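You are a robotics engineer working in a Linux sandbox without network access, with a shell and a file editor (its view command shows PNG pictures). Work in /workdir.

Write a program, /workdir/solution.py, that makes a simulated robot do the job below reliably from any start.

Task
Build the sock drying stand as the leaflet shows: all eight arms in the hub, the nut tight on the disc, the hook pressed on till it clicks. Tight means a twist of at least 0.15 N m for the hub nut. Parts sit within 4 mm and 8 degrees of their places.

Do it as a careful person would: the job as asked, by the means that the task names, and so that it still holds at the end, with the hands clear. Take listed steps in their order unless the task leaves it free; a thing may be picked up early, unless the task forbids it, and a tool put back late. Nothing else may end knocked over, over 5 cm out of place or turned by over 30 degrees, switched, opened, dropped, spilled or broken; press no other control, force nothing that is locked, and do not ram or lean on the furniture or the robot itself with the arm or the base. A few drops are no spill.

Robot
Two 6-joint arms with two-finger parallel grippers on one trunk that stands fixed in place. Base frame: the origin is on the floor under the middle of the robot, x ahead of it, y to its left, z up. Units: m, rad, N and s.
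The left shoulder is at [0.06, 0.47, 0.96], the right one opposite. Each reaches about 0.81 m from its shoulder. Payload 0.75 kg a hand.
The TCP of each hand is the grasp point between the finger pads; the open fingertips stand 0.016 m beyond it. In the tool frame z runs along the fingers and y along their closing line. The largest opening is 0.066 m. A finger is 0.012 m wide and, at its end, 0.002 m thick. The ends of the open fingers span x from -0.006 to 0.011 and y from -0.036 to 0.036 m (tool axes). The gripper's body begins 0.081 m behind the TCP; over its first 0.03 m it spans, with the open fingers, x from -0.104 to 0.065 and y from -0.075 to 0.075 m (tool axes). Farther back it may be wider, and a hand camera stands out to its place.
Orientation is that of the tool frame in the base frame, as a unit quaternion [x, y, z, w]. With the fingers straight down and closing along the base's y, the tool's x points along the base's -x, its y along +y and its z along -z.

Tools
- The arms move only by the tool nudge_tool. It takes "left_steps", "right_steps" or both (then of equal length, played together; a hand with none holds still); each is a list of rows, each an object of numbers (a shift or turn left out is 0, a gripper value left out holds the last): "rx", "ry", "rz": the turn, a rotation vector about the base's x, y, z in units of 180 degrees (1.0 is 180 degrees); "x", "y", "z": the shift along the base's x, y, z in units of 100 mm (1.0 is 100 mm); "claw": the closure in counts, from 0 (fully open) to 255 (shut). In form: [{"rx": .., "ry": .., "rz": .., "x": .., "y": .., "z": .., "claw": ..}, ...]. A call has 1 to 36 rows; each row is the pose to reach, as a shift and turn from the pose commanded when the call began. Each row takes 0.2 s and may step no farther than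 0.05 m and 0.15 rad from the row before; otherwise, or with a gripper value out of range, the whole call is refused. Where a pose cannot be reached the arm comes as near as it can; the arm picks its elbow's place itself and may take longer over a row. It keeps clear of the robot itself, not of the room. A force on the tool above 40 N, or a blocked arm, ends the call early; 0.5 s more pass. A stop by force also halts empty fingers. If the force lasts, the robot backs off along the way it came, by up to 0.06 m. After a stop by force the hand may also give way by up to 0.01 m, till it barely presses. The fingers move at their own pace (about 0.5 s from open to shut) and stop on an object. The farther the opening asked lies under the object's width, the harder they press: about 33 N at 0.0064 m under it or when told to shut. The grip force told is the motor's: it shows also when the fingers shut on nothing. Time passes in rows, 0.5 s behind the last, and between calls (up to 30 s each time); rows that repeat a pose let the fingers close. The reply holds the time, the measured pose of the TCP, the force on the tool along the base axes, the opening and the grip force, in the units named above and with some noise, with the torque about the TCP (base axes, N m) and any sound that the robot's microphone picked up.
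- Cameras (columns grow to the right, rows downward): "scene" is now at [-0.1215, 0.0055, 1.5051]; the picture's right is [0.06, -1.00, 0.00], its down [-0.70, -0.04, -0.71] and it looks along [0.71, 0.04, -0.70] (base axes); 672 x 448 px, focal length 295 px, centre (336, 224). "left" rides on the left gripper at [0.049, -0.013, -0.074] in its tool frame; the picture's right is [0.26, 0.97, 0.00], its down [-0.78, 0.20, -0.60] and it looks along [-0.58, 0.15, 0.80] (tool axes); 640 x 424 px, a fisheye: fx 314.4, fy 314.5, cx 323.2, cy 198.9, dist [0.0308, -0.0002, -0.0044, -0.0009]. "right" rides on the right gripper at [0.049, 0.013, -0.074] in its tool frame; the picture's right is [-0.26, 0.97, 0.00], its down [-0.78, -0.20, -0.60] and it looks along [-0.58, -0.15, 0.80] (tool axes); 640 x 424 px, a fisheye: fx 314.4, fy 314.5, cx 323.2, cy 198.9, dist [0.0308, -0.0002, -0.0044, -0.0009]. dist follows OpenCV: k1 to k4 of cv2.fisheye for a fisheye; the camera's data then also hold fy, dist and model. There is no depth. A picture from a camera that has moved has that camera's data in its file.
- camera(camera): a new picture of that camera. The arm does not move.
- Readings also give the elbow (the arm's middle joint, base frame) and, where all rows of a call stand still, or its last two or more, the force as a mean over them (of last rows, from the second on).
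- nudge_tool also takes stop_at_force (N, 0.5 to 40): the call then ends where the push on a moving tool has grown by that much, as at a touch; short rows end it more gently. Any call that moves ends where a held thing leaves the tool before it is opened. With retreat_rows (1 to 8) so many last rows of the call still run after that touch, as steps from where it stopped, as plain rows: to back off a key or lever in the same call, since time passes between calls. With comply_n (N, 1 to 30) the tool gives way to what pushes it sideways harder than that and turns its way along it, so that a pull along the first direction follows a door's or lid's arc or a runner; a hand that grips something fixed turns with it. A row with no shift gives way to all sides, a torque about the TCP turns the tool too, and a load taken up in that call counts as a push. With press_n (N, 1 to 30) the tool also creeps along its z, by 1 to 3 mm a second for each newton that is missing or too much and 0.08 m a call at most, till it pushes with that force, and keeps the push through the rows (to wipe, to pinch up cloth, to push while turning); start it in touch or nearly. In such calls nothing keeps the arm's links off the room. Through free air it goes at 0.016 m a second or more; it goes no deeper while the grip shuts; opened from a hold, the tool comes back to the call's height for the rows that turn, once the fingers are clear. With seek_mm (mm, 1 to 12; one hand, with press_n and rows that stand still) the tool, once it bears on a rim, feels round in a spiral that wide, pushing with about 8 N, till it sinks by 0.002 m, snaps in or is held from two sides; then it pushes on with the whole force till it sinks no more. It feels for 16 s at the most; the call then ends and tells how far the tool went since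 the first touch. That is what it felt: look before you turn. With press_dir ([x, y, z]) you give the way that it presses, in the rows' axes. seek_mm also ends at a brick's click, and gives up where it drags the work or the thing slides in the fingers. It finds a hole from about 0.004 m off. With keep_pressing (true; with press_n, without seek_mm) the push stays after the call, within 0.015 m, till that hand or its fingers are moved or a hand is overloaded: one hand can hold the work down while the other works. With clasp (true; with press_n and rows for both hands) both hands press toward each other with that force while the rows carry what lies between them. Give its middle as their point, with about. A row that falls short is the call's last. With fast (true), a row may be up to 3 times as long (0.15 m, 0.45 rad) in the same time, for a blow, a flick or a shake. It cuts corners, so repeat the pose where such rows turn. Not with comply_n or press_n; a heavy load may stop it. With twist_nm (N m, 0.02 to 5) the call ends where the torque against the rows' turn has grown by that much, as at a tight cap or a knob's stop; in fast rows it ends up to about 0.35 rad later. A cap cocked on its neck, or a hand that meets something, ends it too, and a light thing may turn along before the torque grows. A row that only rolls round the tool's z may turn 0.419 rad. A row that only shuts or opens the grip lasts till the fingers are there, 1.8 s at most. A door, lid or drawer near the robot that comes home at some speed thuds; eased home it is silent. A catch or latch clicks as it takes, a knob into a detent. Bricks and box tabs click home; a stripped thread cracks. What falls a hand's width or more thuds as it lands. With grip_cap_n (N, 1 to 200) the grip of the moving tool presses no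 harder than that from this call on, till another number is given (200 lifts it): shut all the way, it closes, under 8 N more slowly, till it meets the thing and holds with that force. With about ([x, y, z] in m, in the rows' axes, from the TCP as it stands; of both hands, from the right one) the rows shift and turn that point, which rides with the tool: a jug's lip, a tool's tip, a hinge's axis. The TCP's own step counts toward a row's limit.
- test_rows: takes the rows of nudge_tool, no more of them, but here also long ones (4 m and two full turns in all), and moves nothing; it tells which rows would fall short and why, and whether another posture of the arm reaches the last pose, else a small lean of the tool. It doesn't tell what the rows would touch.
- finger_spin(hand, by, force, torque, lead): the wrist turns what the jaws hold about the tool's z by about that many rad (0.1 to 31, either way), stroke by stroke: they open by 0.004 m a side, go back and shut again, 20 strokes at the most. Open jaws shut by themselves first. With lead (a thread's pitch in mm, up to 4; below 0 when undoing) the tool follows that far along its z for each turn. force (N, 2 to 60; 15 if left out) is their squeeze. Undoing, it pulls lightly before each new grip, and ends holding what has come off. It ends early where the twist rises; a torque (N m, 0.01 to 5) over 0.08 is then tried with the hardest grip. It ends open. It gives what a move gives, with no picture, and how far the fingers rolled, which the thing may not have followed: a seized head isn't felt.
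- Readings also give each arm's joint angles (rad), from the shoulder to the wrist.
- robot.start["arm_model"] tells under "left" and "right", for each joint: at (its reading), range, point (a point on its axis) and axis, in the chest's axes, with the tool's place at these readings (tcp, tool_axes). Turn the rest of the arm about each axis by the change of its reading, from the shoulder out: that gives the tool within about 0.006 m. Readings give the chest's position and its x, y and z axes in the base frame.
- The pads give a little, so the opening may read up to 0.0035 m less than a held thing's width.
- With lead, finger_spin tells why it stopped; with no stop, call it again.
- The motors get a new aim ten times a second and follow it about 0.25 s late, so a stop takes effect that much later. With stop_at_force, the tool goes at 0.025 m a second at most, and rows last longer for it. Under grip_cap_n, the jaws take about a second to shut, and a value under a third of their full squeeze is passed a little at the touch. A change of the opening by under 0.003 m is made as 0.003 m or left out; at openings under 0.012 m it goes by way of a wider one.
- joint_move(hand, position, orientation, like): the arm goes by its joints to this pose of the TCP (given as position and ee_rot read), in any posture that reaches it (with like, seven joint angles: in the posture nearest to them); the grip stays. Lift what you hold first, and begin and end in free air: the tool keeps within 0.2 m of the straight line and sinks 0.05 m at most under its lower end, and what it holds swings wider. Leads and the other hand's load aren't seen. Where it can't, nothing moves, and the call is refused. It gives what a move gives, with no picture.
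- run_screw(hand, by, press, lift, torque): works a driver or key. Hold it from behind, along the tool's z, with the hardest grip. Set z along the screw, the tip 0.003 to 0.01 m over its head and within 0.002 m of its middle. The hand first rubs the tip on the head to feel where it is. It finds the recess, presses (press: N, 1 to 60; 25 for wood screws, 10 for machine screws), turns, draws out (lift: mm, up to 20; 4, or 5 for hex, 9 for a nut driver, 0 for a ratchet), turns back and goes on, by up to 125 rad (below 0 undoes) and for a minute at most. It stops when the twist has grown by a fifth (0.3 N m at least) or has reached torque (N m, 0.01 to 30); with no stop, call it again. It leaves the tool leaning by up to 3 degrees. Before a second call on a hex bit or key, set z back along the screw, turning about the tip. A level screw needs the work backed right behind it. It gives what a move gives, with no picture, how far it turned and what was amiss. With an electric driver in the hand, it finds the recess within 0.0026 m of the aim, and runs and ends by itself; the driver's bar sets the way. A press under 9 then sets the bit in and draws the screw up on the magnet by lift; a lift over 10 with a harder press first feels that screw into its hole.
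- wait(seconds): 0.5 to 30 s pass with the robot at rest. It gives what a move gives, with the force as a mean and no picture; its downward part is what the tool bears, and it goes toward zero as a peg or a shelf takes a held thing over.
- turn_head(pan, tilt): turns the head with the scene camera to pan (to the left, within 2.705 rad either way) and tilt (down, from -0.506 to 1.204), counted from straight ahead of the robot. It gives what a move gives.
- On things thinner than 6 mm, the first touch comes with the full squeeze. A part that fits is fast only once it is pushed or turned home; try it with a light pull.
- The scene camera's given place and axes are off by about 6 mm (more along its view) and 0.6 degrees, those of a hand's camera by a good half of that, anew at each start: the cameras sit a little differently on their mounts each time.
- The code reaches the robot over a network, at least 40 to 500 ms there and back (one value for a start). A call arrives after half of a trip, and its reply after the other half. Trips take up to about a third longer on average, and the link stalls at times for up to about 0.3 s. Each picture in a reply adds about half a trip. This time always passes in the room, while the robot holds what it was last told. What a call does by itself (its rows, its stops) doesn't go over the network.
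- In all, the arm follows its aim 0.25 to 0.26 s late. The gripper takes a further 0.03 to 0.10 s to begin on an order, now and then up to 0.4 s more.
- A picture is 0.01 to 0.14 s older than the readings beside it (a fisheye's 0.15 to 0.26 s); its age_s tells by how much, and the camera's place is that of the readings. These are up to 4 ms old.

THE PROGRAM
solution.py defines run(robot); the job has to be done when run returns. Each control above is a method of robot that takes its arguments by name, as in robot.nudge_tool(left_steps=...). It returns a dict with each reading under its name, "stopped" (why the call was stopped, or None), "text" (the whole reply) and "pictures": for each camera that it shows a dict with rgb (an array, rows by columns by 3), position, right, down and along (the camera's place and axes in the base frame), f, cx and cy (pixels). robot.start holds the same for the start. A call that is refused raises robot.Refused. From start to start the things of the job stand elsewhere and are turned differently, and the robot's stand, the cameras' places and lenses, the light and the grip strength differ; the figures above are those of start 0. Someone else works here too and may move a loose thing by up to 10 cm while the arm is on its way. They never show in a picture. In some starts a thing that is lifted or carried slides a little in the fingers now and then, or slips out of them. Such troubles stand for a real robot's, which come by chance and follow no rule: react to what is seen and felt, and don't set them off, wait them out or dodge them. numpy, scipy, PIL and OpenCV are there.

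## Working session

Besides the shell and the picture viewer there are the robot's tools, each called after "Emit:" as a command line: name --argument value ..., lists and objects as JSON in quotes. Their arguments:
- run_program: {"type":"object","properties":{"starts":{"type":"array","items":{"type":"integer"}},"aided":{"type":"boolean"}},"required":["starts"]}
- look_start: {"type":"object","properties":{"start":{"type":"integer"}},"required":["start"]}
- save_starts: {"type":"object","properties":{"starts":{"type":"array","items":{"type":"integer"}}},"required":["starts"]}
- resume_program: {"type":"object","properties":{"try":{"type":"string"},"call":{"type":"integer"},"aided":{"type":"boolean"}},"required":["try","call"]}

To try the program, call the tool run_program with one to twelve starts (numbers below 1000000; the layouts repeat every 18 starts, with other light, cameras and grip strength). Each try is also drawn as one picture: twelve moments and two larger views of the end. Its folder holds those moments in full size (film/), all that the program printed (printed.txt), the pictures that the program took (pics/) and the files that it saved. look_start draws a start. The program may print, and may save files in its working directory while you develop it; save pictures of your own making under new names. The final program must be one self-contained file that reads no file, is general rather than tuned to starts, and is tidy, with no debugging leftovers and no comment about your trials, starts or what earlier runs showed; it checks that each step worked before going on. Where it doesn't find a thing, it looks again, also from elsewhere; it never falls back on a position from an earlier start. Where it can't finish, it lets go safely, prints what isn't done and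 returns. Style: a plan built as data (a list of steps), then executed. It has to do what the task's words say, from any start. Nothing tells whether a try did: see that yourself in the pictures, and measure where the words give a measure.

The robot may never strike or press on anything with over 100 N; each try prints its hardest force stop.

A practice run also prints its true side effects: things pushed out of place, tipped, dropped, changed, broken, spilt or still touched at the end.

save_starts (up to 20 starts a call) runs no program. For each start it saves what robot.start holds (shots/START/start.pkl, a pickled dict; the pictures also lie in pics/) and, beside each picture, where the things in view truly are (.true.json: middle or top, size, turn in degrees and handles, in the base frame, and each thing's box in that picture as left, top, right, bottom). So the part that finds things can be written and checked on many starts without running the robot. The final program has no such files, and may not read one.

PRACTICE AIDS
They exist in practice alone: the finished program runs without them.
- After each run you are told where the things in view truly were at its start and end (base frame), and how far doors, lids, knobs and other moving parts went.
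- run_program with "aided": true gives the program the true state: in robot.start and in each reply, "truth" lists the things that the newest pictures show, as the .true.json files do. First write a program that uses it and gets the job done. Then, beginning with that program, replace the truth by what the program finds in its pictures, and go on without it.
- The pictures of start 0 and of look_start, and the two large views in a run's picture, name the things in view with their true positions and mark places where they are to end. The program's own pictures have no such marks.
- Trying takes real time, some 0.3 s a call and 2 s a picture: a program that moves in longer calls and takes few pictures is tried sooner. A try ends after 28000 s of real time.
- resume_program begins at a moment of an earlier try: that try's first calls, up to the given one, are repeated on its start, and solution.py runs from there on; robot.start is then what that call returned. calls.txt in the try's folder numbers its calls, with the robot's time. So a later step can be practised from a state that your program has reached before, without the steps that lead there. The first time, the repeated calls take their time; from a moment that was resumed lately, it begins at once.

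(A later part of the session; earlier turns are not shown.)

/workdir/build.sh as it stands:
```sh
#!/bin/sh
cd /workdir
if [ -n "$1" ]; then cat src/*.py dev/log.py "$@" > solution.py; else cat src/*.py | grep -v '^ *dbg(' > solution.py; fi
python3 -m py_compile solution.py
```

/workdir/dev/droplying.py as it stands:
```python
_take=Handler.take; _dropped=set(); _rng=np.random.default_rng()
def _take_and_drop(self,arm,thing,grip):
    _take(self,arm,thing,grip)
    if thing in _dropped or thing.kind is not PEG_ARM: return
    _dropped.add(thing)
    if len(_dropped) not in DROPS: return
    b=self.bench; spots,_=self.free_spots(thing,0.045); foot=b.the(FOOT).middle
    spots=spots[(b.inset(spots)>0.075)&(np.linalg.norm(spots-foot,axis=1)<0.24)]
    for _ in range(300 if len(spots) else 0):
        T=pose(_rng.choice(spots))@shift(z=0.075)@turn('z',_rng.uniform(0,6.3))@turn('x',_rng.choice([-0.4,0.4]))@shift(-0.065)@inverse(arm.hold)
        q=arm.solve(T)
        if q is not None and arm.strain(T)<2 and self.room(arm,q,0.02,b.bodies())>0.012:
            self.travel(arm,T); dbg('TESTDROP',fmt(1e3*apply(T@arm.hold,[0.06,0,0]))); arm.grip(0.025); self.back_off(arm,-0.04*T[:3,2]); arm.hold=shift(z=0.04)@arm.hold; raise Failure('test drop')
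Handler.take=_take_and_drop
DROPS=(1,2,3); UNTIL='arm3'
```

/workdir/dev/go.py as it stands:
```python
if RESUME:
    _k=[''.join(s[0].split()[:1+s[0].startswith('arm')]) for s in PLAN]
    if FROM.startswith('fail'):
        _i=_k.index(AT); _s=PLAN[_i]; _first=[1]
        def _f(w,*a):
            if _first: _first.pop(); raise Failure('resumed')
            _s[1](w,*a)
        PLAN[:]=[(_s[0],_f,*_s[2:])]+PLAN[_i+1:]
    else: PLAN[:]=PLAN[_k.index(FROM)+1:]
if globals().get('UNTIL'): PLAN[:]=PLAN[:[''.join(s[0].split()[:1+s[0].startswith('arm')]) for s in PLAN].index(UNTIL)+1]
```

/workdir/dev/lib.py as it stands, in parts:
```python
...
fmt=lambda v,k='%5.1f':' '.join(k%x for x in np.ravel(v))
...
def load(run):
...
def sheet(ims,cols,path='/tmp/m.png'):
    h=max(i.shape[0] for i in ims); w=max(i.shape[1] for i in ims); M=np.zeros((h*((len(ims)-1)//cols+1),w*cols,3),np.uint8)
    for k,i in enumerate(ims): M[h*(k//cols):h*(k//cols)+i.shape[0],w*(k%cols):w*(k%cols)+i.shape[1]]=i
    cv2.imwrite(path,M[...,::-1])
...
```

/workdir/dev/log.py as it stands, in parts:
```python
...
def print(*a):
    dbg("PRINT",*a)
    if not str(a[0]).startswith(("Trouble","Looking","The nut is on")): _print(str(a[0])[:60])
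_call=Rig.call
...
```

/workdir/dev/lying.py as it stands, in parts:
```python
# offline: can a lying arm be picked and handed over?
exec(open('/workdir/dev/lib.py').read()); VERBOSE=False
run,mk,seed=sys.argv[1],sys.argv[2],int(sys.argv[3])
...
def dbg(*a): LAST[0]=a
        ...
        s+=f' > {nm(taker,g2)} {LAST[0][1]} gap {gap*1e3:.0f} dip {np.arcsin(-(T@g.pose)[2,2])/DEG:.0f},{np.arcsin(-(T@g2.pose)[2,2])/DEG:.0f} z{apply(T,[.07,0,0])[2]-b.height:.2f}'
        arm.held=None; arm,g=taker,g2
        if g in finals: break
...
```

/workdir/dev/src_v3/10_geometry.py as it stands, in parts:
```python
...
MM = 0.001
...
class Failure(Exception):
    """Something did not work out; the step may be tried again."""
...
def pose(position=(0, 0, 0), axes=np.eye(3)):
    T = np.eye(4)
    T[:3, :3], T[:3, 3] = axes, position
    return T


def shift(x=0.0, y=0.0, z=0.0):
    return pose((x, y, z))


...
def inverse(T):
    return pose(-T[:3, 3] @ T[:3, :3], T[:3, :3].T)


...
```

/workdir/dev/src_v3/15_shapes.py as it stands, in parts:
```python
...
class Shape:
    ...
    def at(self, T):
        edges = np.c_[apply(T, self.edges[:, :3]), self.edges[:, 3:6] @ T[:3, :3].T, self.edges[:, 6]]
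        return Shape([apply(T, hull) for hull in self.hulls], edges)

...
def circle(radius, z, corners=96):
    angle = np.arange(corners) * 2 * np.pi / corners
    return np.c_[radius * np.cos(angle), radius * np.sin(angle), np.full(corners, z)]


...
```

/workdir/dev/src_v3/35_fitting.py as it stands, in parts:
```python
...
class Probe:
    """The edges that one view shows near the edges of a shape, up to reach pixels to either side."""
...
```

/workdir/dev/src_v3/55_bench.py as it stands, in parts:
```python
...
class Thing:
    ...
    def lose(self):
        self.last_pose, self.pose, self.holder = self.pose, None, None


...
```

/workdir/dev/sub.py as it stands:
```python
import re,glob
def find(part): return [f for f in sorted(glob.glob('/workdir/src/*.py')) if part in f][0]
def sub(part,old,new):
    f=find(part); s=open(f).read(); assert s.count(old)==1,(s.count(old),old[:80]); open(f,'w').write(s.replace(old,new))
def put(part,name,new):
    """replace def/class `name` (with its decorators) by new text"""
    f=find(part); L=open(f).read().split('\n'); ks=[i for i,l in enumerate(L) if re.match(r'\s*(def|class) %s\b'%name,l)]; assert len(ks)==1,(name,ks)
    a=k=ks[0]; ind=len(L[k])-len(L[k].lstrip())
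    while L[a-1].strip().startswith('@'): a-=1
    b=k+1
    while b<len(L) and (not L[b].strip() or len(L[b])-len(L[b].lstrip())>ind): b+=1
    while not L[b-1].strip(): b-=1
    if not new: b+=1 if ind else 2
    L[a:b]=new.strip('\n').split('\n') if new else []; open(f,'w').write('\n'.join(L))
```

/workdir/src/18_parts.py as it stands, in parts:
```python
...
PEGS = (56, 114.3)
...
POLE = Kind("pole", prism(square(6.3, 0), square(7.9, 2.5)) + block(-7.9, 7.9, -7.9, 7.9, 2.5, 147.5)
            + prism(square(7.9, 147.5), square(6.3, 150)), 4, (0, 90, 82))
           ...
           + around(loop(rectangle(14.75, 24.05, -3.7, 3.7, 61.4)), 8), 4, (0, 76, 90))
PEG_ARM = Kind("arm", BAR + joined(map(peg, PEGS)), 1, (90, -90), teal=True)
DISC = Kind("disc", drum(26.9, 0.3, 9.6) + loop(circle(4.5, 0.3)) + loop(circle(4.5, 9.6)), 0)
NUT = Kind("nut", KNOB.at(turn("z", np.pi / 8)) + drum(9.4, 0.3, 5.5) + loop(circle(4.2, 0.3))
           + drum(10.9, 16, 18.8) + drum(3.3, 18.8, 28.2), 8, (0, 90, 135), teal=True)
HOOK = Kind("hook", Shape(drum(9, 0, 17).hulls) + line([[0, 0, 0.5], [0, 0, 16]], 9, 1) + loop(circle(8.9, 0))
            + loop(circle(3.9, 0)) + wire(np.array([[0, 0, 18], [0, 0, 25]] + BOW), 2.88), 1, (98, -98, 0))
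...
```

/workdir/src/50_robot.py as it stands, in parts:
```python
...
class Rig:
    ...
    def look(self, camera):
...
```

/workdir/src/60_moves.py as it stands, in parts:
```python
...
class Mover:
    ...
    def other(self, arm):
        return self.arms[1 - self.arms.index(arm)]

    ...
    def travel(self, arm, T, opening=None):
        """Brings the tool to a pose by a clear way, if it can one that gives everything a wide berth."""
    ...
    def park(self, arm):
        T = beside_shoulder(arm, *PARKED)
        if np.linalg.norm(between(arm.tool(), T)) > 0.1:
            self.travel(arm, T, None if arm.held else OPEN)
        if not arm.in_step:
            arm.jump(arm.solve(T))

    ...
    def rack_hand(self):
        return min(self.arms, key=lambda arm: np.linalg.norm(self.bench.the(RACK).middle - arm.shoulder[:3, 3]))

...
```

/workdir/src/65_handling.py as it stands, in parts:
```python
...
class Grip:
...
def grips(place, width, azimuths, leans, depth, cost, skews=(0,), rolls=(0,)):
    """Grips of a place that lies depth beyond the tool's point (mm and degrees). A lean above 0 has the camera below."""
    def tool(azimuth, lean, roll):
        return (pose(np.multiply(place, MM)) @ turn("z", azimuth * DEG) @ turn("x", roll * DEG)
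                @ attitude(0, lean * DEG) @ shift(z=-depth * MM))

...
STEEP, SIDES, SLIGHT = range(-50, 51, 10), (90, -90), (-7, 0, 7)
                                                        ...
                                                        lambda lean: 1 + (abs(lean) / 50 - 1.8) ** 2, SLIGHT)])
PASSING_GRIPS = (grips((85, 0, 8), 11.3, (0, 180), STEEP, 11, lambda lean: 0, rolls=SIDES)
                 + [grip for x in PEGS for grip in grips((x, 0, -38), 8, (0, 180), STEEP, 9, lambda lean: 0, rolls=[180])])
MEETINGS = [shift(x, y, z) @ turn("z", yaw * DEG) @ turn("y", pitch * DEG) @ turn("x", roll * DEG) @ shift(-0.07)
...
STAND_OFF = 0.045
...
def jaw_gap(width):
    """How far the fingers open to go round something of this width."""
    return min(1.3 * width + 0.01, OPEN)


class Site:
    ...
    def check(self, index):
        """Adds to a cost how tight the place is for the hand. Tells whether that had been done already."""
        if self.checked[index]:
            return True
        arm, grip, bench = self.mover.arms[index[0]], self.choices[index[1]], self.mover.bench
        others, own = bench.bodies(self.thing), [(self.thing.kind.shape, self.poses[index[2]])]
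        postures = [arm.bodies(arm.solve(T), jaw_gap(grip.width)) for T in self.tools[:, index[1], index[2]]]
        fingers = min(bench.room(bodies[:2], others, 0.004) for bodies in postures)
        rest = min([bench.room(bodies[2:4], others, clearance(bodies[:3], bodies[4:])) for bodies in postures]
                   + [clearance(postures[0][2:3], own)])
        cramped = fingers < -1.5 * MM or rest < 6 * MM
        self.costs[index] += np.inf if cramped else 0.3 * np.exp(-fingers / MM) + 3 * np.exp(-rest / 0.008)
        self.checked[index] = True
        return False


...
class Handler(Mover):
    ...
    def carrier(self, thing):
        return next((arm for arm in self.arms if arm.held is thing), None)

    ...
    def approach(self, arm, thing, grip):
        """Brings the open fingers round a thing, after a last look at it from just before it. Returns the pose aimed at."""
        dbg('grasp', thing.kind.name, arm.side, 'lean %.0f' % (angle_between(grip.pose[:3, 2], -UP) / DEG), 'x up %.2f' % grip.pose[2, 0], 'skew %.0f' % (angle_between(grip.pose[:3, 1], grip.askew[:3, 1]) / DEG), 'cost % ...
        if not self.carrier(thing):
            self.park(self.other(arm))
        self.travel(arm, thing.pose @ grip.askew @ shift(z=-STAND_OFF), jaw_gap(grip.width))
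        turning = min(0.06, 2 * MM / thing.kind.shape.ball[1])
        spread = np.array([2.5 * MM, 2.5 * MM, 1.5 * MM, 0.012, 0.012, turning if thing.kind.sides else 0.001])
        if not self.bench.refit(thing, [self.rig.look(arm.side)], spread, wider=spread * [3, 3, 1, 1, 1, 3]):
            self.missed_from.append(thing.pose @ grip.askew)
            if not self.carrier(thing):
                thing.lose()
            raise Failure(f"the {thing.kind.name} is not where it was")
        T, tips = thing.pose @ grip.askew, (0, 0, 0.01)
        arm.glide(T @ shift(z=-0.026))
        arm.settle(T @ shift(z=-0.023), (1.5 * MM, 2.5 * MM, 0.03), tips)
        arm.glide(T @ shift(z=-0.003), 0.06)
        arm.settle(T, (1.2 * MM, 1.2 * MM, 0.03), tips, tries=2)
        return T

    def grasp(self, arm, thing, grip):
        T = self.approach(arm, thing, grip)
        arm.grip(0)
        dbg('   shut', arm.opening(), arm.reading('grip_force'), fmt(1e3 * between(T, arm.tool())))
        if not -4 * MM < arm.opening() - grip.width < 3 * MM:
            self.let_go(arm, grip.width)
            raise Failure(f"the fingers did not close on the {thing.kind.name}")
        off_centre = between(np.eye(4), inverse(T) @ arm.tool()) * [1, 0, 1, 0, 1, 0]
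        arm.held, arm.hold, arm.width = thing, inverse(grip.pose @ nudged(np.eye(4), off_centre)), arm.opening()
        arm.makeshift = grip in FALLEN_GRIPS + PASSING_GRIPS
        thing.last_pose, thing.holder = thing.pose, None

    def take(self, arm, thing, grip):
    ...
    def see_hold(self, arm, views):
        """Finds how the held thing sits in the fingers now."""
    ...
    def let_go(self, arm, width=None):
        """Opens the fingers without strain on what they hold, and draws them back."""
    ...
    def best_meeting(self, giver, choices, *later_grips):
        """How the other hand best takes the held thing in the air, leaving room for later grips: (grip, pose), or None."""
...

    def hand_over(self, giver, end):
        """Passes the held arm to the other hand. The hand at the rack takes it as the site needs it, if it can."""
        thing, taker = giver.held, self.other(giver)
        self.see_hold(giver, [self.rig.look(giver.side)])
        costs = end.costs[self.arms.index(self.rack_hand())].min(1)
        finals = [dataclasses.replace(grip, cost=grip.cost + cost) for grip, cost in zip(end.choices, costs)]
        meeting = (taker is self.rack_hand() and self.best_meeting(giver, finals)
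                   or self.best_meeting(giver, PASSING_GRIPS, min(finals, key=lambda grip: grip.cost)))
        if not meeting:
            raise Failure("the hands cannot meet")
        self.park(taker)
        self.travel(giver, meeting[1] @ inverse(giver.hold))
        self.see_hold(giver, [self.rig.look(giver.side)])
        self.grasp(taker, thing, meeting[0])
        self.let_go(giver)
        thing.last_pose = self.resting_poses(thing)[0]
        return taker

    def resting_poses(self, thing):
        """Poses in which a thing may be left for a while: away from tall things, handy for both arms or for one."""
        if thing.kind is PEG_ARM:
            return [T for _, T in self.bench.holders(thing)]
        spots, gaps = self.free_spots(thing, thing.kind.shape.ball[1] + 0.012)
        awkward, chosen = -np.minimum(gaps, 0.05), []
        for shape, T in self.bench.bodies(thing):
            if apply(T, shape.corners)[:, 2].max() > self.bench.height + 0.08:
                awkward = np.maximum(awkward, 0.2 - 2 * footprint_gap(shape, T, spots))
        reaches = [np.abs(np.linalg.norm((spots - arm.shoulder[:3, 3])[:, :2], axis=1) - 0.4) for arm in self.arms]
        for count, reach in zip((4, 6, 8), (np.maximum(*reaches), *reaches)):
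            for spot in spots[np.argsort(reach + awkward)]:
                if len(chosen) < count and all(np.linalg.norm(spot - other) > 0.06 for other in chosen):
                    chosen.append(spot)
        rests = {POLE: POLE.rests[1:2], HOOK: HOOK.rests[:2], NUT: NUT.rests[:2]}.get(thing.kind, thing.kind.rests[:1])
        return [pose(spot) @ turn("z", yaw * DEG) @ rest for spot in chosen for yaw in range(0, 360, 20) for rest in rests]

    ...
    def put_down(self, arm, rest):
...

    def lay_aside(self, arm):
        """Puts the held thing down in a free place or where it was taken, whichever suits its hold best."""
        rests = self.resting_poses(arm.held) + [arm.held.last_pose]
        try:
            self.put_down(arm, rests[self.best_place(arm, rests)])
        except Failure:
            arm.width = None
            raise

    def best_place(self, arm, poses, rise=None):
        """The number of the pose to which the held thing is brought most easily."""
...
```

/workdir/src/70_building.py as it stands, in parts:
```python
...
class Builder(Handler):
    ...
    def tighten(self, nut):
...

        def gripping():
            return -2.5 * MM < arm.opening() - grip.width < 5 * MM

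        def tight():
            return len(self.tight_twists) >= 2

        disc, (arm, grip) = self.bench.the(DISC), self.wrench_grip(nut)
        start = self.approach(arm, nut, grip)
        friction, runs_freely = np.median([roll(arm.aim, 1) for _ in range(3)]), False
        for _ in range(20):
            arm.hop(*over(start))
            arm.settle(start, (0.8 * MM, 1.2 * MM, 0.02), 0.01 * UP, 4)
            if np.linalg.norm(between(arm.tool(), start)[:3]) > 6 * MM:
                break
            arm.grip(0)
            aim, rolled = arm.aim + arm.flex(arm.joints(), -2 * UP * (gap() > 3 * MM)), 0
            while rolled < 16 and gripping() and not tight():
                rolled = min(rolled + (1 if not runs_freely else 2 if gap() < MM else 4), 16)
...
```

```bash
cd /workdir && cat > /tmp/ed5.py <<'EOF'
exec(open('/workdir/dev/sub.py').read())
sub('65_','''        if not self.carrier(thing):
            self.park(self.other(arm))
''','''        self.park(self.other(arm))
''')
sub('65_','''            if not self.carrier(thing):
                thing.lose()
''','''            thing.lose()
''')
sub('65_','''after a last look at it from just before it. Returns the pose aimed at."""''','''after a last look at it from just before it."""''')
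sub('65_','''        T, tips = thing.pose @ grip.askew, (0, 0, 0.01)
''','''        self.close_in(arm, thing.pose @ grip.askew)

    @staticmethod
    def close_in(arm, T):
        tips = (0, 0, 0.01)
''')
sub('65_','''        return T

    def grasp(self, arm, thing, grip):
        T = self.approach(arm, thing, grip)
''','''
    def shut_on(self, arm, thing, grip):
        T = thing.pose @ grip.askew
''')
sub('65_','''        thing.last_pose, thing.holder = thing.pose, None
''','''
    def grasp(self, arm, thing, grip):
        self.approach(arm, thing, grip)
        self.shut_on(arm, thing, grip)
        thing.last_pose, thing.holder = thing.pose, None
''')
sub('70_','''        start = self.approach(arm, nut, grip)
''','''        self.approach(arm, nut, grip)
        start = nut.pose @ grip.pose
''')
put('65_','hand_over','''
    def hand_over(self, giver, end):
        """Passes the held arm to the other hand. The hand at the rack takes it as the site needs it, if it can."""
        thing, taker = giver.held, self.other(giver)
        costs = end.costs[self.arms.index(self.rack_hand())].min(1)
        finals = [dataclasses.replace(grip, cost=grip.cost + cost) for grip, cost in zip(end.choices, costs)]
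        meeting = (taker is self.rack_hand() and self.best_meeting(giver, finals)
                   or self.best_meeting(giver, PASSING_GRIPS, min(finals, key=lambda grip: grip.cost)))
        if not meeting:
            raise Failure("the hands cannot meet")
        grip, place = meeting
        self.park(taker)
        self.travel(giver, place @ inverse(giver.hold))
        self.travel(taker, giver.tool() @ giver.hold @ grip.askew @ shift(z=-STAND_OFF), jaw_gap(grip.width))
        views = [self.rig.look(arm.side) for arm in (giver, taker)]
        views[1].stray = 2 * MM
        found = self.see_hold(giver, views)
        dbg('   stray', fmt(1e3 * found.strays[1]))
        thing.pose = pose(found.strays[1]) @ found.pose
        self.close_in(taker, thing.pose @ grip.askew)
        self.shut_on(taker, thing, grip)
        self.let_go(giver)
        thing.last_pose = self.best_rest(taker)
        return taker
''')
put('65_','lay_aside','''
    def best_rest(self, arm):
        """Where to put the held thing down: in a free place or where it was taken, whichever suits its hold best."""
        rests = self.resting_poses(arm.held) + [arm.held.last_pose]
        return rests[self.best_place(arm, rests)]

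    def lay_aside(self, arm):
        try:
            self.put_down(arm, self.best_rest(arm))
        except Failure:
            arm.width = None
            raise
''')
sub('65_','''        if thing.kind is PEG_ARM:
            return [T for''','''        if thing.kind is PEG_ARM and not any(arm.held and arm.makeshift for arm in self.arms):
            return [T for''')
sub('65_','''        rests = {POLE: POLE.rests[1:2], HOOK: HOOK.rests[:2], NUT: NUT.rests[:2]}.get(thing.kind, thing.kind.rests[:1])
''','''        rests = thing.kind.rests[{POLE: slice(1, 2), HOOK: slice(2), NUT: slice(2), PEG_ARM: slice(3)}.get(thing.kind, slice(1))]
''')
sub('18_','1, (90, -90), teal','1, (90, -90, 180), teal')
sub('65_','''grips((85, 0, 8), 11.3, (0, 180), STEEP, 11,''','''grips((85, 0, 8), 11.3, [180], STEEP, 11,''')
sub('65_','''                 + [grip for x in PEGS for grip in grips((x, 0, -38), 8, (0, 180), STEEP, 9, lambda lean: 0, rolls=[180])])''',
'''                 + grips((PEGS[0], 0, -38), 8, [0, 180], STEEP, 9, lambda lean: 0, rolls=[180])
                 + grips((PEGS[1], 0, -38), 8, [180], STEEP, 9, lambda lean: 0, rolls=[180]))''')
EOF
python3 /tmp/ed5.py; sed -i 's/        g2,T=m/        g2,T=m/; s/        arm.held=None; arm,g=taker,g2/        arm.held=None; arm,g=taker,g2; arm.held,arm.hold,arm.makeshift,th.last_pose=th,inverse(g.pose),g not in finals,th.pose; w.rig.readings[arm.side+"_gripper_width"]=g.width\n        try: w.best_rest(arm)\n        except Failure: s+=" NOREST"\n        arm.held=None/' dev/lying.py
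(python3 dev/lying.py 039_start61 arm1 1 > /tmp/l1 2>&1 & python3 dev/lying.py 039_start63 arm4 2 > /tmp/l2 2>&1 & python3 dev/lying.py 039_start64 arm7 3 > /tmp/l3 2>&1; wait); cat /tmp/l[123] | sed 's/ dip [-0-9,]* z0...//g'| cut -c1-170
```

```text
039_start61 arm1 foot [0.3284 0.0967]
  55  132 l85z 0.4 > r115y 1.4 gap 21 > l21y 1.8 gap 71 6s
 145   72 l85z 0.5 > r115y 1.4 gap 20 > l21y 1.8 gap 71 5s
  87 -118 r86z 1.1 > l20y 0.9 gap 40 3s
 -77   96 l86z 1.2 > r57y 1.4 gap 23 > l21y 1.8 gap 40 5s
 -12 -151 r84z 1.3 > l21y 2.2 gap 17 3s
 143   51 l85z 0.4 > r115y 1.4 gap 21 > l21y 1.8 gap 71 5s
 -80  141 l56x 2.5 > r114y 1.1 gap 29 > l21y 2.3 gap 71 6s
 146   -3 l85z 1.5 > r54y 1.4 gap 21 > l20y 1.9 gap 33 3s
 196  -47 l114x 2.6 > r58y 1.1 gap 26 > l21y 1.6 gap 38 3s
  40  143 l85z 0.3 > r115y 1.4 gap 21 > l21y 1.8 gap 71 3s
039_start63 arm4 foot [0.347  0.0412]
 288  183  NO PICK 24
  21 -143 r84z 0.7 > l21y 2.2 gap 17 3s
 173  116 l56x 3.9 > r114y 1.0 gap 27 > l21y 2.6 gap 68 5s
 195   14 l56x 6.6 > r112y 1.1 gap 30 > l21y 1.9 gap 79 5s
 -44 -110 r86z 2.2 > l21y 1.3 gap 45 4s
 -17 -121 r56x 2.5 > l21y 2.0 gap 20 4s
 229 -107 r56x 3.5 > l22y 4.0 gap 10 3s
 -25 -155 r85z 0.3 > l21y 1.2 gap 31 3s
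 211 -129 r114x 3.0 > l21y 1.3 gap 27 3s
 120  105  NO PICK 136
039_start64 arm7 foot [0.3854 0.0597]
 327 -408 r56x 3.5 > l20y 1.9 gap 20 3s
 -37 -138 r29z 6.6 > l112y 1.0 gap 66 > r58y 0.9 gap 31 > l20y 1.7 gap 32 10s
 153  -31  NO PICK 38
  94   94 l114x 5.5 > r58y 1.3 gap 24 > l20y 1.7 gap 35 6s
-102 -127 r114x 4.1 > l58y 1.1 gap 30 > r112y 0.9 gap 33 > l19y 1.5 gap 78 10s
 408  240  NO PICK 0
 219 -172 r114x 4.3 > l19y 1.3 gap 61 2s
 -89 -187 r30z 3.5 > l114y 0.8 gap 41 > r85z 1.8 gap 16 > l20y 1.9 gap 17 7s
 -76 -130 r86z 1.9 > l20y 0.9 gap 35 2s
 118  -93 r86z 5.0 > l20y 0.9 gap 29 2s
```

```bash
cd /workdir && sed -i "s/^DROPS=.*/DROPS=(1,3,5,6,8); UNTIL='arm8'/" dev/droplying.py && sed -i 's/if not str(a\[0\]).startswith(("Trouble","Looking","The nut is on"))/if not str(a[0]).startswith(("Trouble","Looking","The nut is on","The arm has"))/' dev/log.py && ./build.sh dev/droplying.py dev/go.py
```

```text
(no output)
```

Emit:
run_program --starts '[61,63,64,70]' --aided true

```text
start 61: the program ran to its end; ended at 1134 s after 655 calls; force stops 0; side effects: none; picture: runs/053_start61/film.png
truly, at the start (base frame, m): sock stand foot middle [0.359, 0.138, 0.781], turned -25.0 degrees; square pole middle [0.54, -0.213, 0.834], turned -85.0 degrees; sock stand hub middle [0.546, -0.106, 0.807], turned -34.0 degrees; peg arm middle [0.236, 0.462, 0.795], turned -108.0 degrees; peg arm middle [0.27, 0.45, 0.795], turned -108.0 degrees; peg arm middle [0.304, 0.439, 0.795], turned -108.0 degrees; peg arm middle [0.338, 0.428, 0.795], turned -108.0 degrees; peg arm middle [0.372, 0.416, 0.795], turned -108.0 degrees; peg arm middle [0.406, 0.405, 0.795], turned -108.0 degrees; peg arm middle [0.441, 0.394, 0.795], turned -108.0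 degrees; peg arm middle [0.475, 0.382, 0.795], turned -108.0 degrees; locking disc middle [0.432, -0.243, 0.764], turned -21.0 degrees; hub nut middle [0.248, -0.184, 0.765], turned -63.0 degrees; sock stand hook middle [0.34, -0.23, 0.765], turned -135.0 degrees; arm board middle [0.354, 0.418, 0.782], turned -108.0 degrees; hub board middle [0.446, -0.176, 0.765], turned -85.0 degrees
truly, at the end (base frame, m): sock stand foot middle [0.324, 0.096, 0.781], turned -32.0 degrees; square pole middle [0.324, 0.096, 0.842], turned -122.0 degrees; sock stand hub middle [0.324, 0.096, 0.927], turned 58.0 degrees; peg arm middle [0.306, 0.175, 0.921], turned 103.0 degrees; peg arm middle [0.402, 0.114, 0.921], turned 13.0 degrees; peg arm middle [0.245, 0.078, 0.921], turned -167.0 degrees; peg arm middle [0.341, 0.017, 0.921], turned -77.0 degrees; peg arm middle [0.392, 0.053, 0.921], turned -32.0 degrees; peg arm middle [0.281, 0.027, 0.921], turned -122.0 degrees; peg arm middle [0.255, 0.139, 0.921], turned 148.0 degrees; peg arm middle [0.367, 0.164, 0.921], turned 58.0 degrees; locking disc middle [0.432, -0.243, 0.764], turned -21.0 degrees; hub nut middle [0.248, -0.184, 0.765], turned -63.0 degrees; sock stand hook middle [0.34, -0.23, 0.765], turned -135.0 degrees; arm board middle [0.348, 0.418, 0.782], turned -107.0 degrees
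The stand is built.

start 63: the program ran to its end; ended at 1239 s after 691 calls; force stops 0; side effects: none; picture: runs/053_start63/film.png
truly, at the start (base frame, m): sock stand foot middle [0.465, 0.025, 0.775], turned 145.0 degrees; square pole middle [0.606, -0.349, 0.828], turned -85.0 degrees; sock stand hub middle [0.484, -0.258, 0.801], turned -107.0 degrees; peg arm middle [0.303, 0.291, 0.789], turned -86.0 degrees; peg arm middle [0.339, 0.294, 0.789], turned -86.0 degrees; peg arm middle [0.374, 0.296, 0.789], turned -86.0 degrees; peg arm middle [0.41, 0.299, 0.789], turned -86.0 degrees; peg arm middle [0.446, 0.302, 0.789], turned -86.0 degrees; peg arm middle [0.482, 0.304, 0.789], turned -86.0 degrees; peg arm middle [0.518, 0.307, 0.789], turned -86.0 degrees; peg arm middle [0.554, 0.309, 0.789], turned -86.0 degrees; locking disc middle [0.355, -0.366, 0.75], turned 121.0 degrees; hub nut middle [0.654, -0.327, 0.76], turned -80.0 degrees; sock stand hook middle [0.587, -0.256, 0.759], turned -24.0 degrees; arm board middle [0.429, 0.296, 0.776], turned -86.0 degrees; hub board middle [0.512, -0.312, 0.759], turned -85.0 degrees
truly, at the end (base frame, m): sock stand foot middle [0.371, 0.061, 0.775], turned 136.0 degrees; square pole middle [0.371, 0.061, 0.836], turned -134.0 degrees; sock stand hub middle [0.371, 0.061, 0.921], turned -44.0 degrees; peg arm middle [0.427, 0.119, 0.915], turned 46.0 degrees; peg arm middle [0.313, 0.117, 0.915], turned 136.0 degrees; peg arm middle [0.43, 0.005, 0.915], turned -44.0 degrees; peg arm middle [0.315, 0.003, 0.915], turned -134.0 degrees; peg arm middle [0.373, -0.02, 0.915], turned -89.0 degrees; peg arm middle [0.29, 0.059, 0.915], turned -179.0 degrees; peg arm middle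 [0.452, 0.063, 0.915], turned 1.0 degrees; peg arm middle [0.369, 0.142, 0.915], turned 91.0 degrees; locking disc middle [0.355, -0.366, 0.75], turned 121.0 degrees; hub nut middle [0.655, -0.327, 0.76], turned -80.0 degrees; sock stand hook middle [0.587, -0.256, 0.759], turned -24.0 degrees
The hub has slipped.
The hub has slipped.
The stand is built.

start 64: the program ran to its end; ended at 1010 s after 446 calls; force stops 0; side effects: none; picture: runs/053_start64/film.png
truly, at the start (base frame, m): sock stand foot middle [0.476, 0.064, 0.766], turned -173.0 degrees; square pole middle [0.538, -0.276, 0.819], turned -79.0 degrees; sock stand hub middle [0.354, -0.228, 0.793], turned 24.0 degrees; peg arm middle [0.299, 0.333, 0.78], turned -95.0 degrees; peg arm middle [0.335, 0.33, 0.78], turned -95.0 degrees; peg arm middle [0.37, 0.326, 0.78], turned -95.0 degrees; peg arm middle [0.406, 0.323, 0.78], turned -95.0 degrees; peg arm middle [0.442, 0.32, 0.78], turned -95.0 degrees; peg arm middle [0.478, 0.317, 0.78], turned -95.0 degrees; peg arm middle [0.514, 0.314, 0.78], turned -95.0 degrees; peg arm middle [0.55, 0.311, 0.78], turned -95.0 degrees; locking disc middle [0.447, -0.25, 0.749], turned -31.0 degrees; hub nut middle [0.339, -0.379, 0.75], turned 87.0 degrees; sock stand hook middle [0.598, -0.249, 0.743], turned -94.0 degrees; arm board middle [0.424, 0.318, 0.767], turned -95.0 degrees; hub board middle [0.442, -0.249, 0.75], turned -79.0 degrees
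truly, at the end (base frame, m): sock stand foot middle [0.362, 0.046, 0.766], turned -174.0 degrees; square pole middle [0.362, 0.046, 0.827], turned -84.0 degrees; sock stand hub middle [0.362, 0.046, 0.913], turned -84.0 degrees; peg arm middle [0.296, 0.333, 0.78], turned -95.0 degrees; peg arm middle [0.413, 0.109, 0.906], turned 51.0 degrees; peg arm middle [0.3, 0.097, 0.906], turned 141.0 degrees; peg arm middle [0.312, -0.017, 0.906], turned -129.0 degrees; peg arm middle [0.425, -0.004, 0.906], turned -39.0 degrees; peg arm middle [0.6, 0.025, 0.74], turned -8.0 degrees; peg arm middle [0.512, 0.316, 0.78], turned -95.0 degrees; peg arm middle [0.548, 0.313, 0.78], turned -95.0 degrees; locking disc middle [0.446, -0.25, 0.749], turned -31.0 degrees; hub nut middle [0.339, -0.379, 0.75], turned 87.0 degrees; sock stand hook middle [0.598, -0.249, 0.743], turned -94.0 degrees; arm board middle [0.422, 0.319, 0.767], turned -95.0 degrees
Not done: arm 5 into the hub; arm 6 into the hub; arm 7 into

start 70: the program ran to its end; ended at 1033 s after 515 calls; force stops 0; side effects: none; picture: runs/053_start70/film.png
truly, at the start (base frame, m): sock stand foot middle [0.542, 0.059, 0.773], turned -78.0 degrees; square pole middle [0.661, -0.255, 0.825], turned -73.0 degrees; sock stand hub middle [0.55, -0.269, 0.799], turned 144.0 degrees; peg arm middle [0.351, 0.36, 0.786], turned -99.0 degrees; peg arm middle [0.387, 0.355, 0.786], turned -99.0 degrees; peg arm middle [0.423, 0.349, 0.786], turned -99.0 degrees; peg arm middle [0.458, 0.343, 0.786], turned -99.0 degrees; peg arm middle [0.494, 0.337, 0.786], turned -99.0 degrees; peg arm middle [0.529, 0.331, 0.786], turned -99.0 degrees; peg arm middle [0.565, 0.325, 0.786], turned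 -99.0 degrees; peg arm middle [0.6, 0.32, 0.786], turned -99.0 degrees; locking disc middle [0.683, -0.182, 0.754], turned 23.0 degrees; hub nut middle [0.385, -0.338, 0.757], turned 164.0 degrees; sock stand hook middle [0.608, -0.215, 0.757], turned -127.0 degrees; arm board middle [0.475, 0.336, 0.773], turned -99.0 degrees
truly, at the end (base frame, m): sock stand foot middle [0.381, 0.065, 0.773], turned -82.0 degrees; square pole middle [0.381, 0.065, 0.833], turned 8.0 degrees; sock stand hub middle [0.381, 0.065, 0.919], turned 98.0 degrees; peg arm middle [0.347, 0.361, 0.786], turned -99.0 degrees; peg arm middle [0.37, 0.145, 0.912], turned 98.0 degrees; peg arm middle [0.301, 0.054, 0.912], turned -172.0 degrees; peg arm middle [0.392, -0.015, 0.912], turned -82.0 degrees; peg arm middle [0.461, 0.076, 0.912], turned 8.0 degrees; peg arm middle [0.604, 0.085, 0.746], turned -119.0 degrees; peg arm middle [0.561, 0.328, 0.786], turned -99.0 degrees; peg arm middle [0.596, 0.322, 0.786], turned -99.0 degrees; locking disc middle [0.682, -0.183, 0.754], turned 23.0 degrees; hub nut middle [0.385, -0.338, 0.757], turned 164.0 degrees; sock stand hook middle [0.607, -0.216, 0.757], turned -127.0 degrees
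Not done: arm 5 into the hub; arm 6 into the hub; arm 7 into
```

```bash
cd /workdir; cat > dev/ho.sh <<'EOF'
#!/bin/sh
for d in /workdir/runs/$1*; do echo == $d; sed -n '/STEP hub/,$p' $d/dbg.txt | grep -v wider | grep -E -B1 " stray" | grep -v '^--' | sed 's/  */ /g' | cut -d']' -f2 | paste - - | cut -c12-100;  sed -n '/STEP hub/,$p' $d/dbg.txt | grep -E "pick|Trouble|touched|CRASH|slipped" | grep -v "test drop\|arm has slipped" | sed 's/  */ /g' | cut -c1-100 | awk '!(/no grip|pick None/ && n++>1)'; done
EOF
chmod +x dev/ho.sh; dev/ho.sh 053
```

```text
== /workdir/runs/053_start61
m 0.38 s 86 -0.0 -0.5 0.4 6.9 8.8 -2.8 	 stray -0.9 -0.6 -0.4
m 0.48 s 79 -1.2 4.5 -2.0 -38.5 -10.5 -5.8 	 stray 0.5 0.0 -0.1
m 0.43 s 118 0.7 -0.4 0.6 15.2 8.9 1.9 	 stray -0.6 -0.8 -0.7
m 0.54 s 90 -1.0 0.3 -0.3 -4.4 -8.8 -2.6 	 stray 0.1 -0.4 0.4
m 0.47 s 143 0.5 0.2 -0.1 13.9 20.1 -5.1 	 stray 0.2 -0.3 -0.3
m 0.52 s 125 1.1 0.7 0.6 5.6 -3.4 -12.2 	 stray -0.1 -0.1 -0.8
m 0.42 s 104 -0.6 -0.6 -1.4 -0.5 9.8 -7.1 	 stray 0.2 0.2 0.6
m 0.55 s 85 -1.2 0.0 -0.2 -1.4 -9.8 -1.1 	 stray 0.4 -0.3 0.4
m 0.47 s 128 2.1 -0.5 -0.2 7.7 17.1 -4.2 	 stray -0.1 -0.1 -0.3
m 0.53 s 79 -0.0 0.7 -0.4 -8.7 -1.1 -3.5 	 stray -0.1 -0.8 1.0
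[195 v53 343s] pick (0.4233284636260778, 0, 93, [0, 0])
[300 v75 512s] pick (0.6229592847749738, 0, 87, [0, 0])
[401 v97 696s] pick (3.6123574598017933, 0, 171, [0, 0])
[476 v112 829s] pick (2.174432140309936, 0, 313, [0, 0])
[484 v113 845s] PRINT Trouble with 'arm 6 into the hub': stopped in row 8 (left hand): the held thin
[492 v116 856s] pick (2.090085599963661, 0, 92, [0, 0])
[602 v138 1030s] pick (0.517359249222483, 0, 39, [0, 0])
== /workdir/runs/053_start63
m 0.49 s 179 0.5 -0.4 0.3 11.2 -1.8 -2.7 	 stray -1.3 -0.2 0.1
m 0.53 s 86 1.6 1.1 -0.5 -13.0 14.8 -5.0 	 stray -0.6 -0.9 0.8
m 0.51 s 180 -0.2 1.2 0.1 24.9 -0.7 -8.3 	 stray -0.6 -0.8 -0.5
m 0.49 s 116 -1.6 4.3 -3.1 -39.0 -9.7 6.2 	 stray 0.1 0.3 -0.4
m 0.45 s 163 1.4 0.8 0.0 8.3 -10.0 -7.4 	 stray -0.8 -0.5 -0.6
m 0.48 s 65 1.4 -6.4 3.8 54.2 15.5 3.3 	 stray 0.1 -0.3 0.3
m 0.47 s 165 1.4 -2.4 -2.6 75.9 53.7 54.7 	 stray -0.0 -0.4 -0.7
m 0.54 s 130 -0.4 -0.2 -0.3 0.9 -0.4 3.6 	 stray -0.0 0.0 -0.0
m 0.38 s 141 -0.4 0.7 0.0 29.2 -3.9 21.6 	 stray -0.1 -0.9 -0.7
m 0.46 s 121 -0.5 0.2 -0.9 1.2 5.8 -1.8 	 stray -0.3 0.5 1.5
[130 v41 231s] PRINT Trouble with 'hub onto the pole': stopped in row 7 (right hand): the held thing
[132 v41 233s] PRINT The hub has slipped.
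[133 v41 234s] PRINT Trouble with 'hub onto the pole': stopped in row 4 (right hand): the held thing
[135 v41 236s] PRINT The hub has slipped.
[201 v57 380s] pick (2.810037719007845, 0, 81, [0, 0])
[310 v79 546s] pick (0.4361277989800362, 0, 38, [0, 0])
[413 v101 726s] pick (2.8136465862913145, 0, 44, [0, 0])
[493 v116 868s] pick (4.064146826719196, 0, 90, [0, 0])
[497 v117 890s] touched [8.1 3.7 3.2] -50 2 -6 -8 8 -12
[504 v117 898s] PRINT Trouble with 'arm 6 into the hub': the fingers did not close on the arm.
[506 v117 900s] pick (6.580776408008614, 0, 216, [0, 0])
[515 v118 910s] PRINT Trouble with 'arm 6 into the hub': the fingers did not close on the arm.
[515 v118 910s] pick (6.929806179853216, 0, 179, [0, 0])
[560 v128 1012s] PRINT Trouble with 'arm 6 into the hub': the hub is not where it was.
[591 v135 1062s] touched [-1. 2.6 9.4] -11 0 -1 -1 -3 -0
[631 v145 1125s] pick (4.817876310189772, 0, 228, [0, 0])
== /workdir/runs/053_start64
m 0.39 s 79 0.6 -0.7 -0.5 -9.0 -8.4 5.0 	 stray -0.7 -0.9 -0.9
m 0.48 s 87 -0.8 -0.3 -0.5 3.8 -7.4 -7.2 	 stray -0.9 0.0 0.1
m 0.43 s 128 0.8 -0.6 -1.2 18.2 4.1 4.4 	 stray 0.6 0.4 0.6
m 0.52 s 130 -0.1 0.5 0.1 -12.5 2.1 -3.2 	 stray -0.5 -0.6 0.7
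[179 v53 397s] pick (1.1767230279288103, 0, 93, [0, 0])
[284 v75 618s] pick (0.4370173852346359, 0, 98, [0, 0])
[387 v96 846s] pick None
[387 v96 846s] PRINT Trouble with 'arm 5 into the hub': no grip brings the arm to its place.
== /workdir/runs/053_start70
m 0.53 s 147 -0.8 -0.1 -0.1 -7.4 0.6 -3.7 	 stray -0.5 -0.9 -1.1
m 0.64 s 216 1.6 -0.3 0.3 -7.1 -1.4 -17.4 	 stray 1.0 0.0 1.2
m 0.49 s 237 -0.5 0.2 -0.1 6.6 8.0 -0.4 	 stray -0.9 -0.7 -1.1
m 0.62 s 205 1.3 -1.9 -1.0 -23.6 -1.4 -13.2 	 stray 1.6 -0.0 1.0
[194 v55 383s] pick (3.468067743656836, 0, 271, [0, 0])
[299 v77 582s] pick (5.107237596123913, 0, 319, [0, 0])
[390 v93 740s] PRINT Trouble with 'arm 4 into the hub': the arm does not find its way in.
[435 v103 815s] pick (5.903675643907509, 0, 338, [0, 0])
[448 v106 851s] PRINT Trouble with 'arm 5 into the hub': the arm is not to be seen in the fingers.
[460 v109 877s] pick None
[460 v109 877s] PRINT Trouble with 'arm 5 into the hub': no grip brings the arm to its place.
```

```bash
cd /workdir && p(){ awk -v a=$2 -v b=$3 '{n=substr($1,2)+0} n>=a&&n<=b' runs/053_start$1/dbg.txt | sed 's/  */ /g' | cut -c1-150; }; p 63 493 530 | grep -v "refit arm m 0.[01]"; echo; p 70 435 450 | grep -v "refit arm m 0.[01]"; echo; p 61 476 485| grep -v "refit arm m 0.[01]"; echo; p 63 126 140
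```

```text
[493 v116 868s] search arm m 0.55 s 255 585.8 154.2 749.9 0.55
[493 v116 868s] fetch arm None
[493 v116 868s] pick (4.064146826719196, 0, 90, [0, 0])
[493 v116 868s] grasp arm left lean 90 x up 0.00 skew 7 cost 1.0
[493 v116 868s] travel left [0, 2, 15, 14, 1] -0.59 0.94 0.91 -0.22 1.22 -1.23 room 28 14 0.35
[495 v117 887s] refit arm m 0.48 s 78 -49.2 -47.3 4.4 -1.4 10.9 5.3 
[497 v117 890s] touched [8.1 3.7 3.2] -50 2 -6 -8 8 -12
[498 v117 891s] settled 0 -20.1 -24.3 1.4 -7.0 3.2 -36.6 | trim 0 0 0 0 0 0
[501 v117 894s] settled 1 0.3 0.7 0.4 -0.5 -3.7 3.5 | trim 0 -5 4 -2 -3 4
[502 v117 896s] shut 0.0 25.5 0.2 -2.4 0.1 -8.7 1.2 -5.2
[504 v117 898s] PRINT Trouble with 'arm 6 into the hub': the fingers did not close on the arm.
[504 v117 898s] MARK fail504
[504 v117 898s] 
[506 v117 900s] fetch arm None
[506 v117 900s] pick (6.580776408008614, 0, 216, [0, 0])
[506 v117 900s] grasp arm left lean 90 x up 0.00 skew 7 cost 2.7
[506 v117 900s] travel left [0, 1] -0.54 1.03 0.76 -0.39 1.37 -1.16 room -21 19 1
[508 v118 902s] wider m 0.40 s 70 -1.0 -4.7 2.5 -2.0 -3.5 24.9
[508 v118 902s] refit arm m 0.37 s 76 2.1 -1.3 0.9 5.2 -1.9 33.6 
[510 v118 905s] settled 0 0.3 -0.8 1.7 0.2 -6.7 -0.4 | trim -2 -5 4 3 -5 -1
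[512 v118 907s] settled 0 -0.2 -0.4 0.3 -1.2 -1.0 -4.7 | trim -3 -5 2 3 -3 3
[513 v118 908s] shut 0.0 25.5 1.1 -1.2 0.1 -4.2 -5.9 4.8
[515 v118 910s] PRINT Trouble with 'arm 6 into the hub': the fingers did not close on the arm.
[515 v118 910s] MARK fail515
[515 v118 910s] 
[515 v118 910s] fetch arm None
[515 v118 910s] pick (6.929806179853216, 0, 179, [0, 0])
[515 v118 910s] grasp arm left lean 90 x up -0.00 skew 7 cost 2.7
[515 v118 910s] travel left [0, 12, 14, 1] -0.54 1.03 0.75 -0.38 1.36 1.94 room 23 20 0.7
[517 v119 919s] refit arm m 0.48 s 116 6.3 -6.9 -1.9 10.9 -19.1 -32.5 
[519 v119 921s] settled 0 -0.2 -0.3 1.2 -1.6 -2.3 2.4 | trim -1 -7 10 -1 -7 -1
[522 v119 924s] settled 1 -0.8 0.8 -0.9 2.0 3.8 1.1 | trim -0 -8 10 1 -8 -3
[523 v119 925s] shut 0.0129 33.1 0.9 -0.9 1.0 -1.9 -3.8 -0.3
[524 v119 928s] meeting 0.8 gap 30 112.7 0.0 -46.9
[524 v119 928s] travel left [0, 10, 14, 1] -0.90 0.15 1.35 -0.13 0.85 2.16 room 18 30 1
[525 v119 934s] travel right [0, 1] 0.72 0.11 1.32 0.63 1.33 -0.09 room 30 29 1
[528 v121 938s] refit arm m 0.47 s 165 1.4 -2.4 -2.6 75.9 53.7 54.7 
[528 v121 938s] stray -0.0 -0.4 -0.7
[530 v121 940s] settled 0 -0.4 -0.6 -0.2 0.6 0.4 1.9 | trim -1 -2 3 2 1 -3

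[435 v103 815s] search arm m 0.59 s 301 625.4 179.4 746.1 0.59
[435 v103 815s] fetch arm None
[435 v103 815s] pick (5.903675643907509, 0, 338, [0, 0])
[435 v103 815s] grasp arm left lean 60 x up -0.87 skew 7 cost 2.4
[435 v103 815s] travel left [0, 24, 1] -0.48 0.83 1.25 -0.38 0.59 -2.47 room 30 13 1
[438 v104 831s] refit arm m 0.47 s 119 1.0 -0.5 0.0 0.1 1.8 -15.7 
[440 v104 834s] settled 0 0.4 -1.4 1.8 -1.4 -4.5 -0.5 | trim -2 -2 -1 2 -2 -2
[442 v104 836s] settled 0 0.4 0.0 0.7 1.3 -1.4 -1.3 | trim -2 -2 -3 4 -0 -3
[443 v104 837s] shut 0.0119 25.8 -0.3 -0.1 -0.6 -1.5 1.0 1.3
[444 v104 840s] meeting 1.1 gap 30 121.2 -0.0 -43.8
[444 v104 840s] travel left [0, 12, 1] -0.68 0.44 1.15 -1.10 1.20 -2.32 room 8 30 1
[445 v104 846s] travel right [0, 17, 1] 1.13 -0.08 1.50 -0.28 0.92 1.93 room 30 29 1
[448 v106 851s] wider m 0.31 s 85 -1.1 0.7 -0.4 28.5 24.6 3.3
[448 v106 851s] refit arm m 0.29 s 80 -1.0 0.6 -0.5 18.9 21.4 4.5 
[448 v106 851s] PRINT Trouble with 'arm 5 into the hub': the arm is not to be seen in the fingers.
[448 v106 851s] MARK fail448
[448 v106 851s] 
[449 v106 853s] PRINT The arm has slipped.
[449 v106 853s] travel left [0, 9, 14, 1] -0.57 0.85 0.99 -0.17 0.78 -2.85 room 30 -15 1

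[476 v112 829s] search arm m 0.62 s 310 252.9 306.1 755.2 0.62
[476 v112 829s] fetch arm None
[476 v112 829s] pick (2.174432140309936, 0, 313, [0, 0])
[476 v112 829s] grasp arm left lean 90 x up 1.00 skew 0 cost 1.0
[476 v112 829s] travel left [0, 9, 22, 1] -0.77 0.19 2.25 0.02 0.69 -0.97 room 30 17 1
[478 v113 838s] refit arm m 0.56 s 181 -0.5 -0.3 -0.1 6.1 -4.6 2.0 
[480 v113 840s] settled 0 -0.2 0.2 0.3 -0.2 -2.3 -2.9 | trim -1 -2 3 3 -2 -0
[482 v113 842s] settled 0 0.2 -0.2 0.1 0.6 -3.2 -1.1 | trim -3 -3 3 8 -4 -6
[483 v113 843s] shut 0.0124 33.1 0.3 0.6 -0.4 2.7 0.7 -3.1
[484 v113 845s] TEXT ['stopped in row 8 (left hand): the held thing left the tool; the commanded pose is now the measured one']
[484 v113 845s] PRINT Trouble with 'arm 6 into the hub': stopped in row 8 (left hand): the held thing left the tool; the commanded pose is now the mea
[484 v113 845s] MARK fail484
[484 v113 845s] 

[126 v41 225s] settled 0 -0.3 -0.0 1.0 -3.3 1.0 -0.5 | trim 1 -3 -0 -4 2 6
[128 v41 227s] settled 0 0.6 0.6 -0.1 2.7 -2.4 2.3 | trim 1 -1 -2 -2 2 1
[129 v41 228s] shut 0.057 33.0 0.3 -0.2 -0.0 -2.4 2.9 -3.2
[130 v41 231s] TEXT ['stopped in row 7 (right hand): the held thing left the tool; the commanded pose is now the measured one']
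[130 v41 231s] PRINT Trouble with 'hub onto the pole': stopped in row 7 (right hand): the held thing left the tool; the commanded pose is now the meas
[130 v41 231s] MARK fail130
[130 v41 231s] 
[132 v41 233s] PRINT The hub has slipped.
[132 v41 233s] travel right [0, 1] 0.25 0.46 1.53 0.56 1.19 1.37 room 1 30 1
[133 v41 234s] TEXT ['stopped in row 4 (right hand): the held thing left the tool; the commanded pose is now the measured one']
[133 v41 234s] PRINT Trouble with 'hub onto the pole': stopped in row 4 (right hand): the held thing left the tool; the commanded pose is now the meas
[133 v41 234s] MARK fail133
[133 v41 234s] 
[135 v41 236s] PRINT The hub has slipped.
[135 v41 236s] travel right [0, 1] -0.11 0.57 1.47 0.90 1.51 0.98 room 30 30 1
[137 v42 238s] travel right [0, 1] 0.59 0.19 1.75 0.02 1.14 0.84 room 30 30 1
[139 v43 241s] travel right [0, 1] 0.65 0.57 1.14 -0.06 1.39 2.23 room 30 30 1
```

```bash
cd /workdir && cat > /tmp/v1.py <<'EOF'
exec(open('/workdir/dev/lib.py').read())
ims=[]
for run,ns in (('053_start63',(115,117,118,119)),('053_start70',(105,106))):
    L,V,D=load(run)
    for n in ns:
        v=V[n]; im=v.rgb.copy()
        for name,T,m in v.fits[-1:]:
            P=Probe(PEG_ARM.shape,v.pose@T,v,(),4)
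            for q in P.pixels: cv2.circle(im,tuple(int(x) for x in q),1,(255,0,0),-1)
        cv2.putText(im,f'{run[-2:]} v{n}',(5,20),0,0.6,(255,0,255),2); ims.append(im)
        print(n,[(t['centre'],t['yaw'],t['tilt']) for t in v.truth if t['name']=='peg arm' and t['tilt']>30])
sheet(ims,2)
EOF
python3 /tmp/v1.py
```

```text
115 [([0.55, 0.101, 0.749], -140.0, 90)]
117 [([0.502, 0.051, 0.749], -139.0, 90)]
118 [([0.505, 0.048, 0.749], -137.0, 90)]
119 [([0.509, 0.043, 0.749], -140.0, 90)]
105 [([0.367, -0.017, 1.104], -179.0, 114)]
106 [([0.367, -0.017, 1.104], -179.0, 114)]
```

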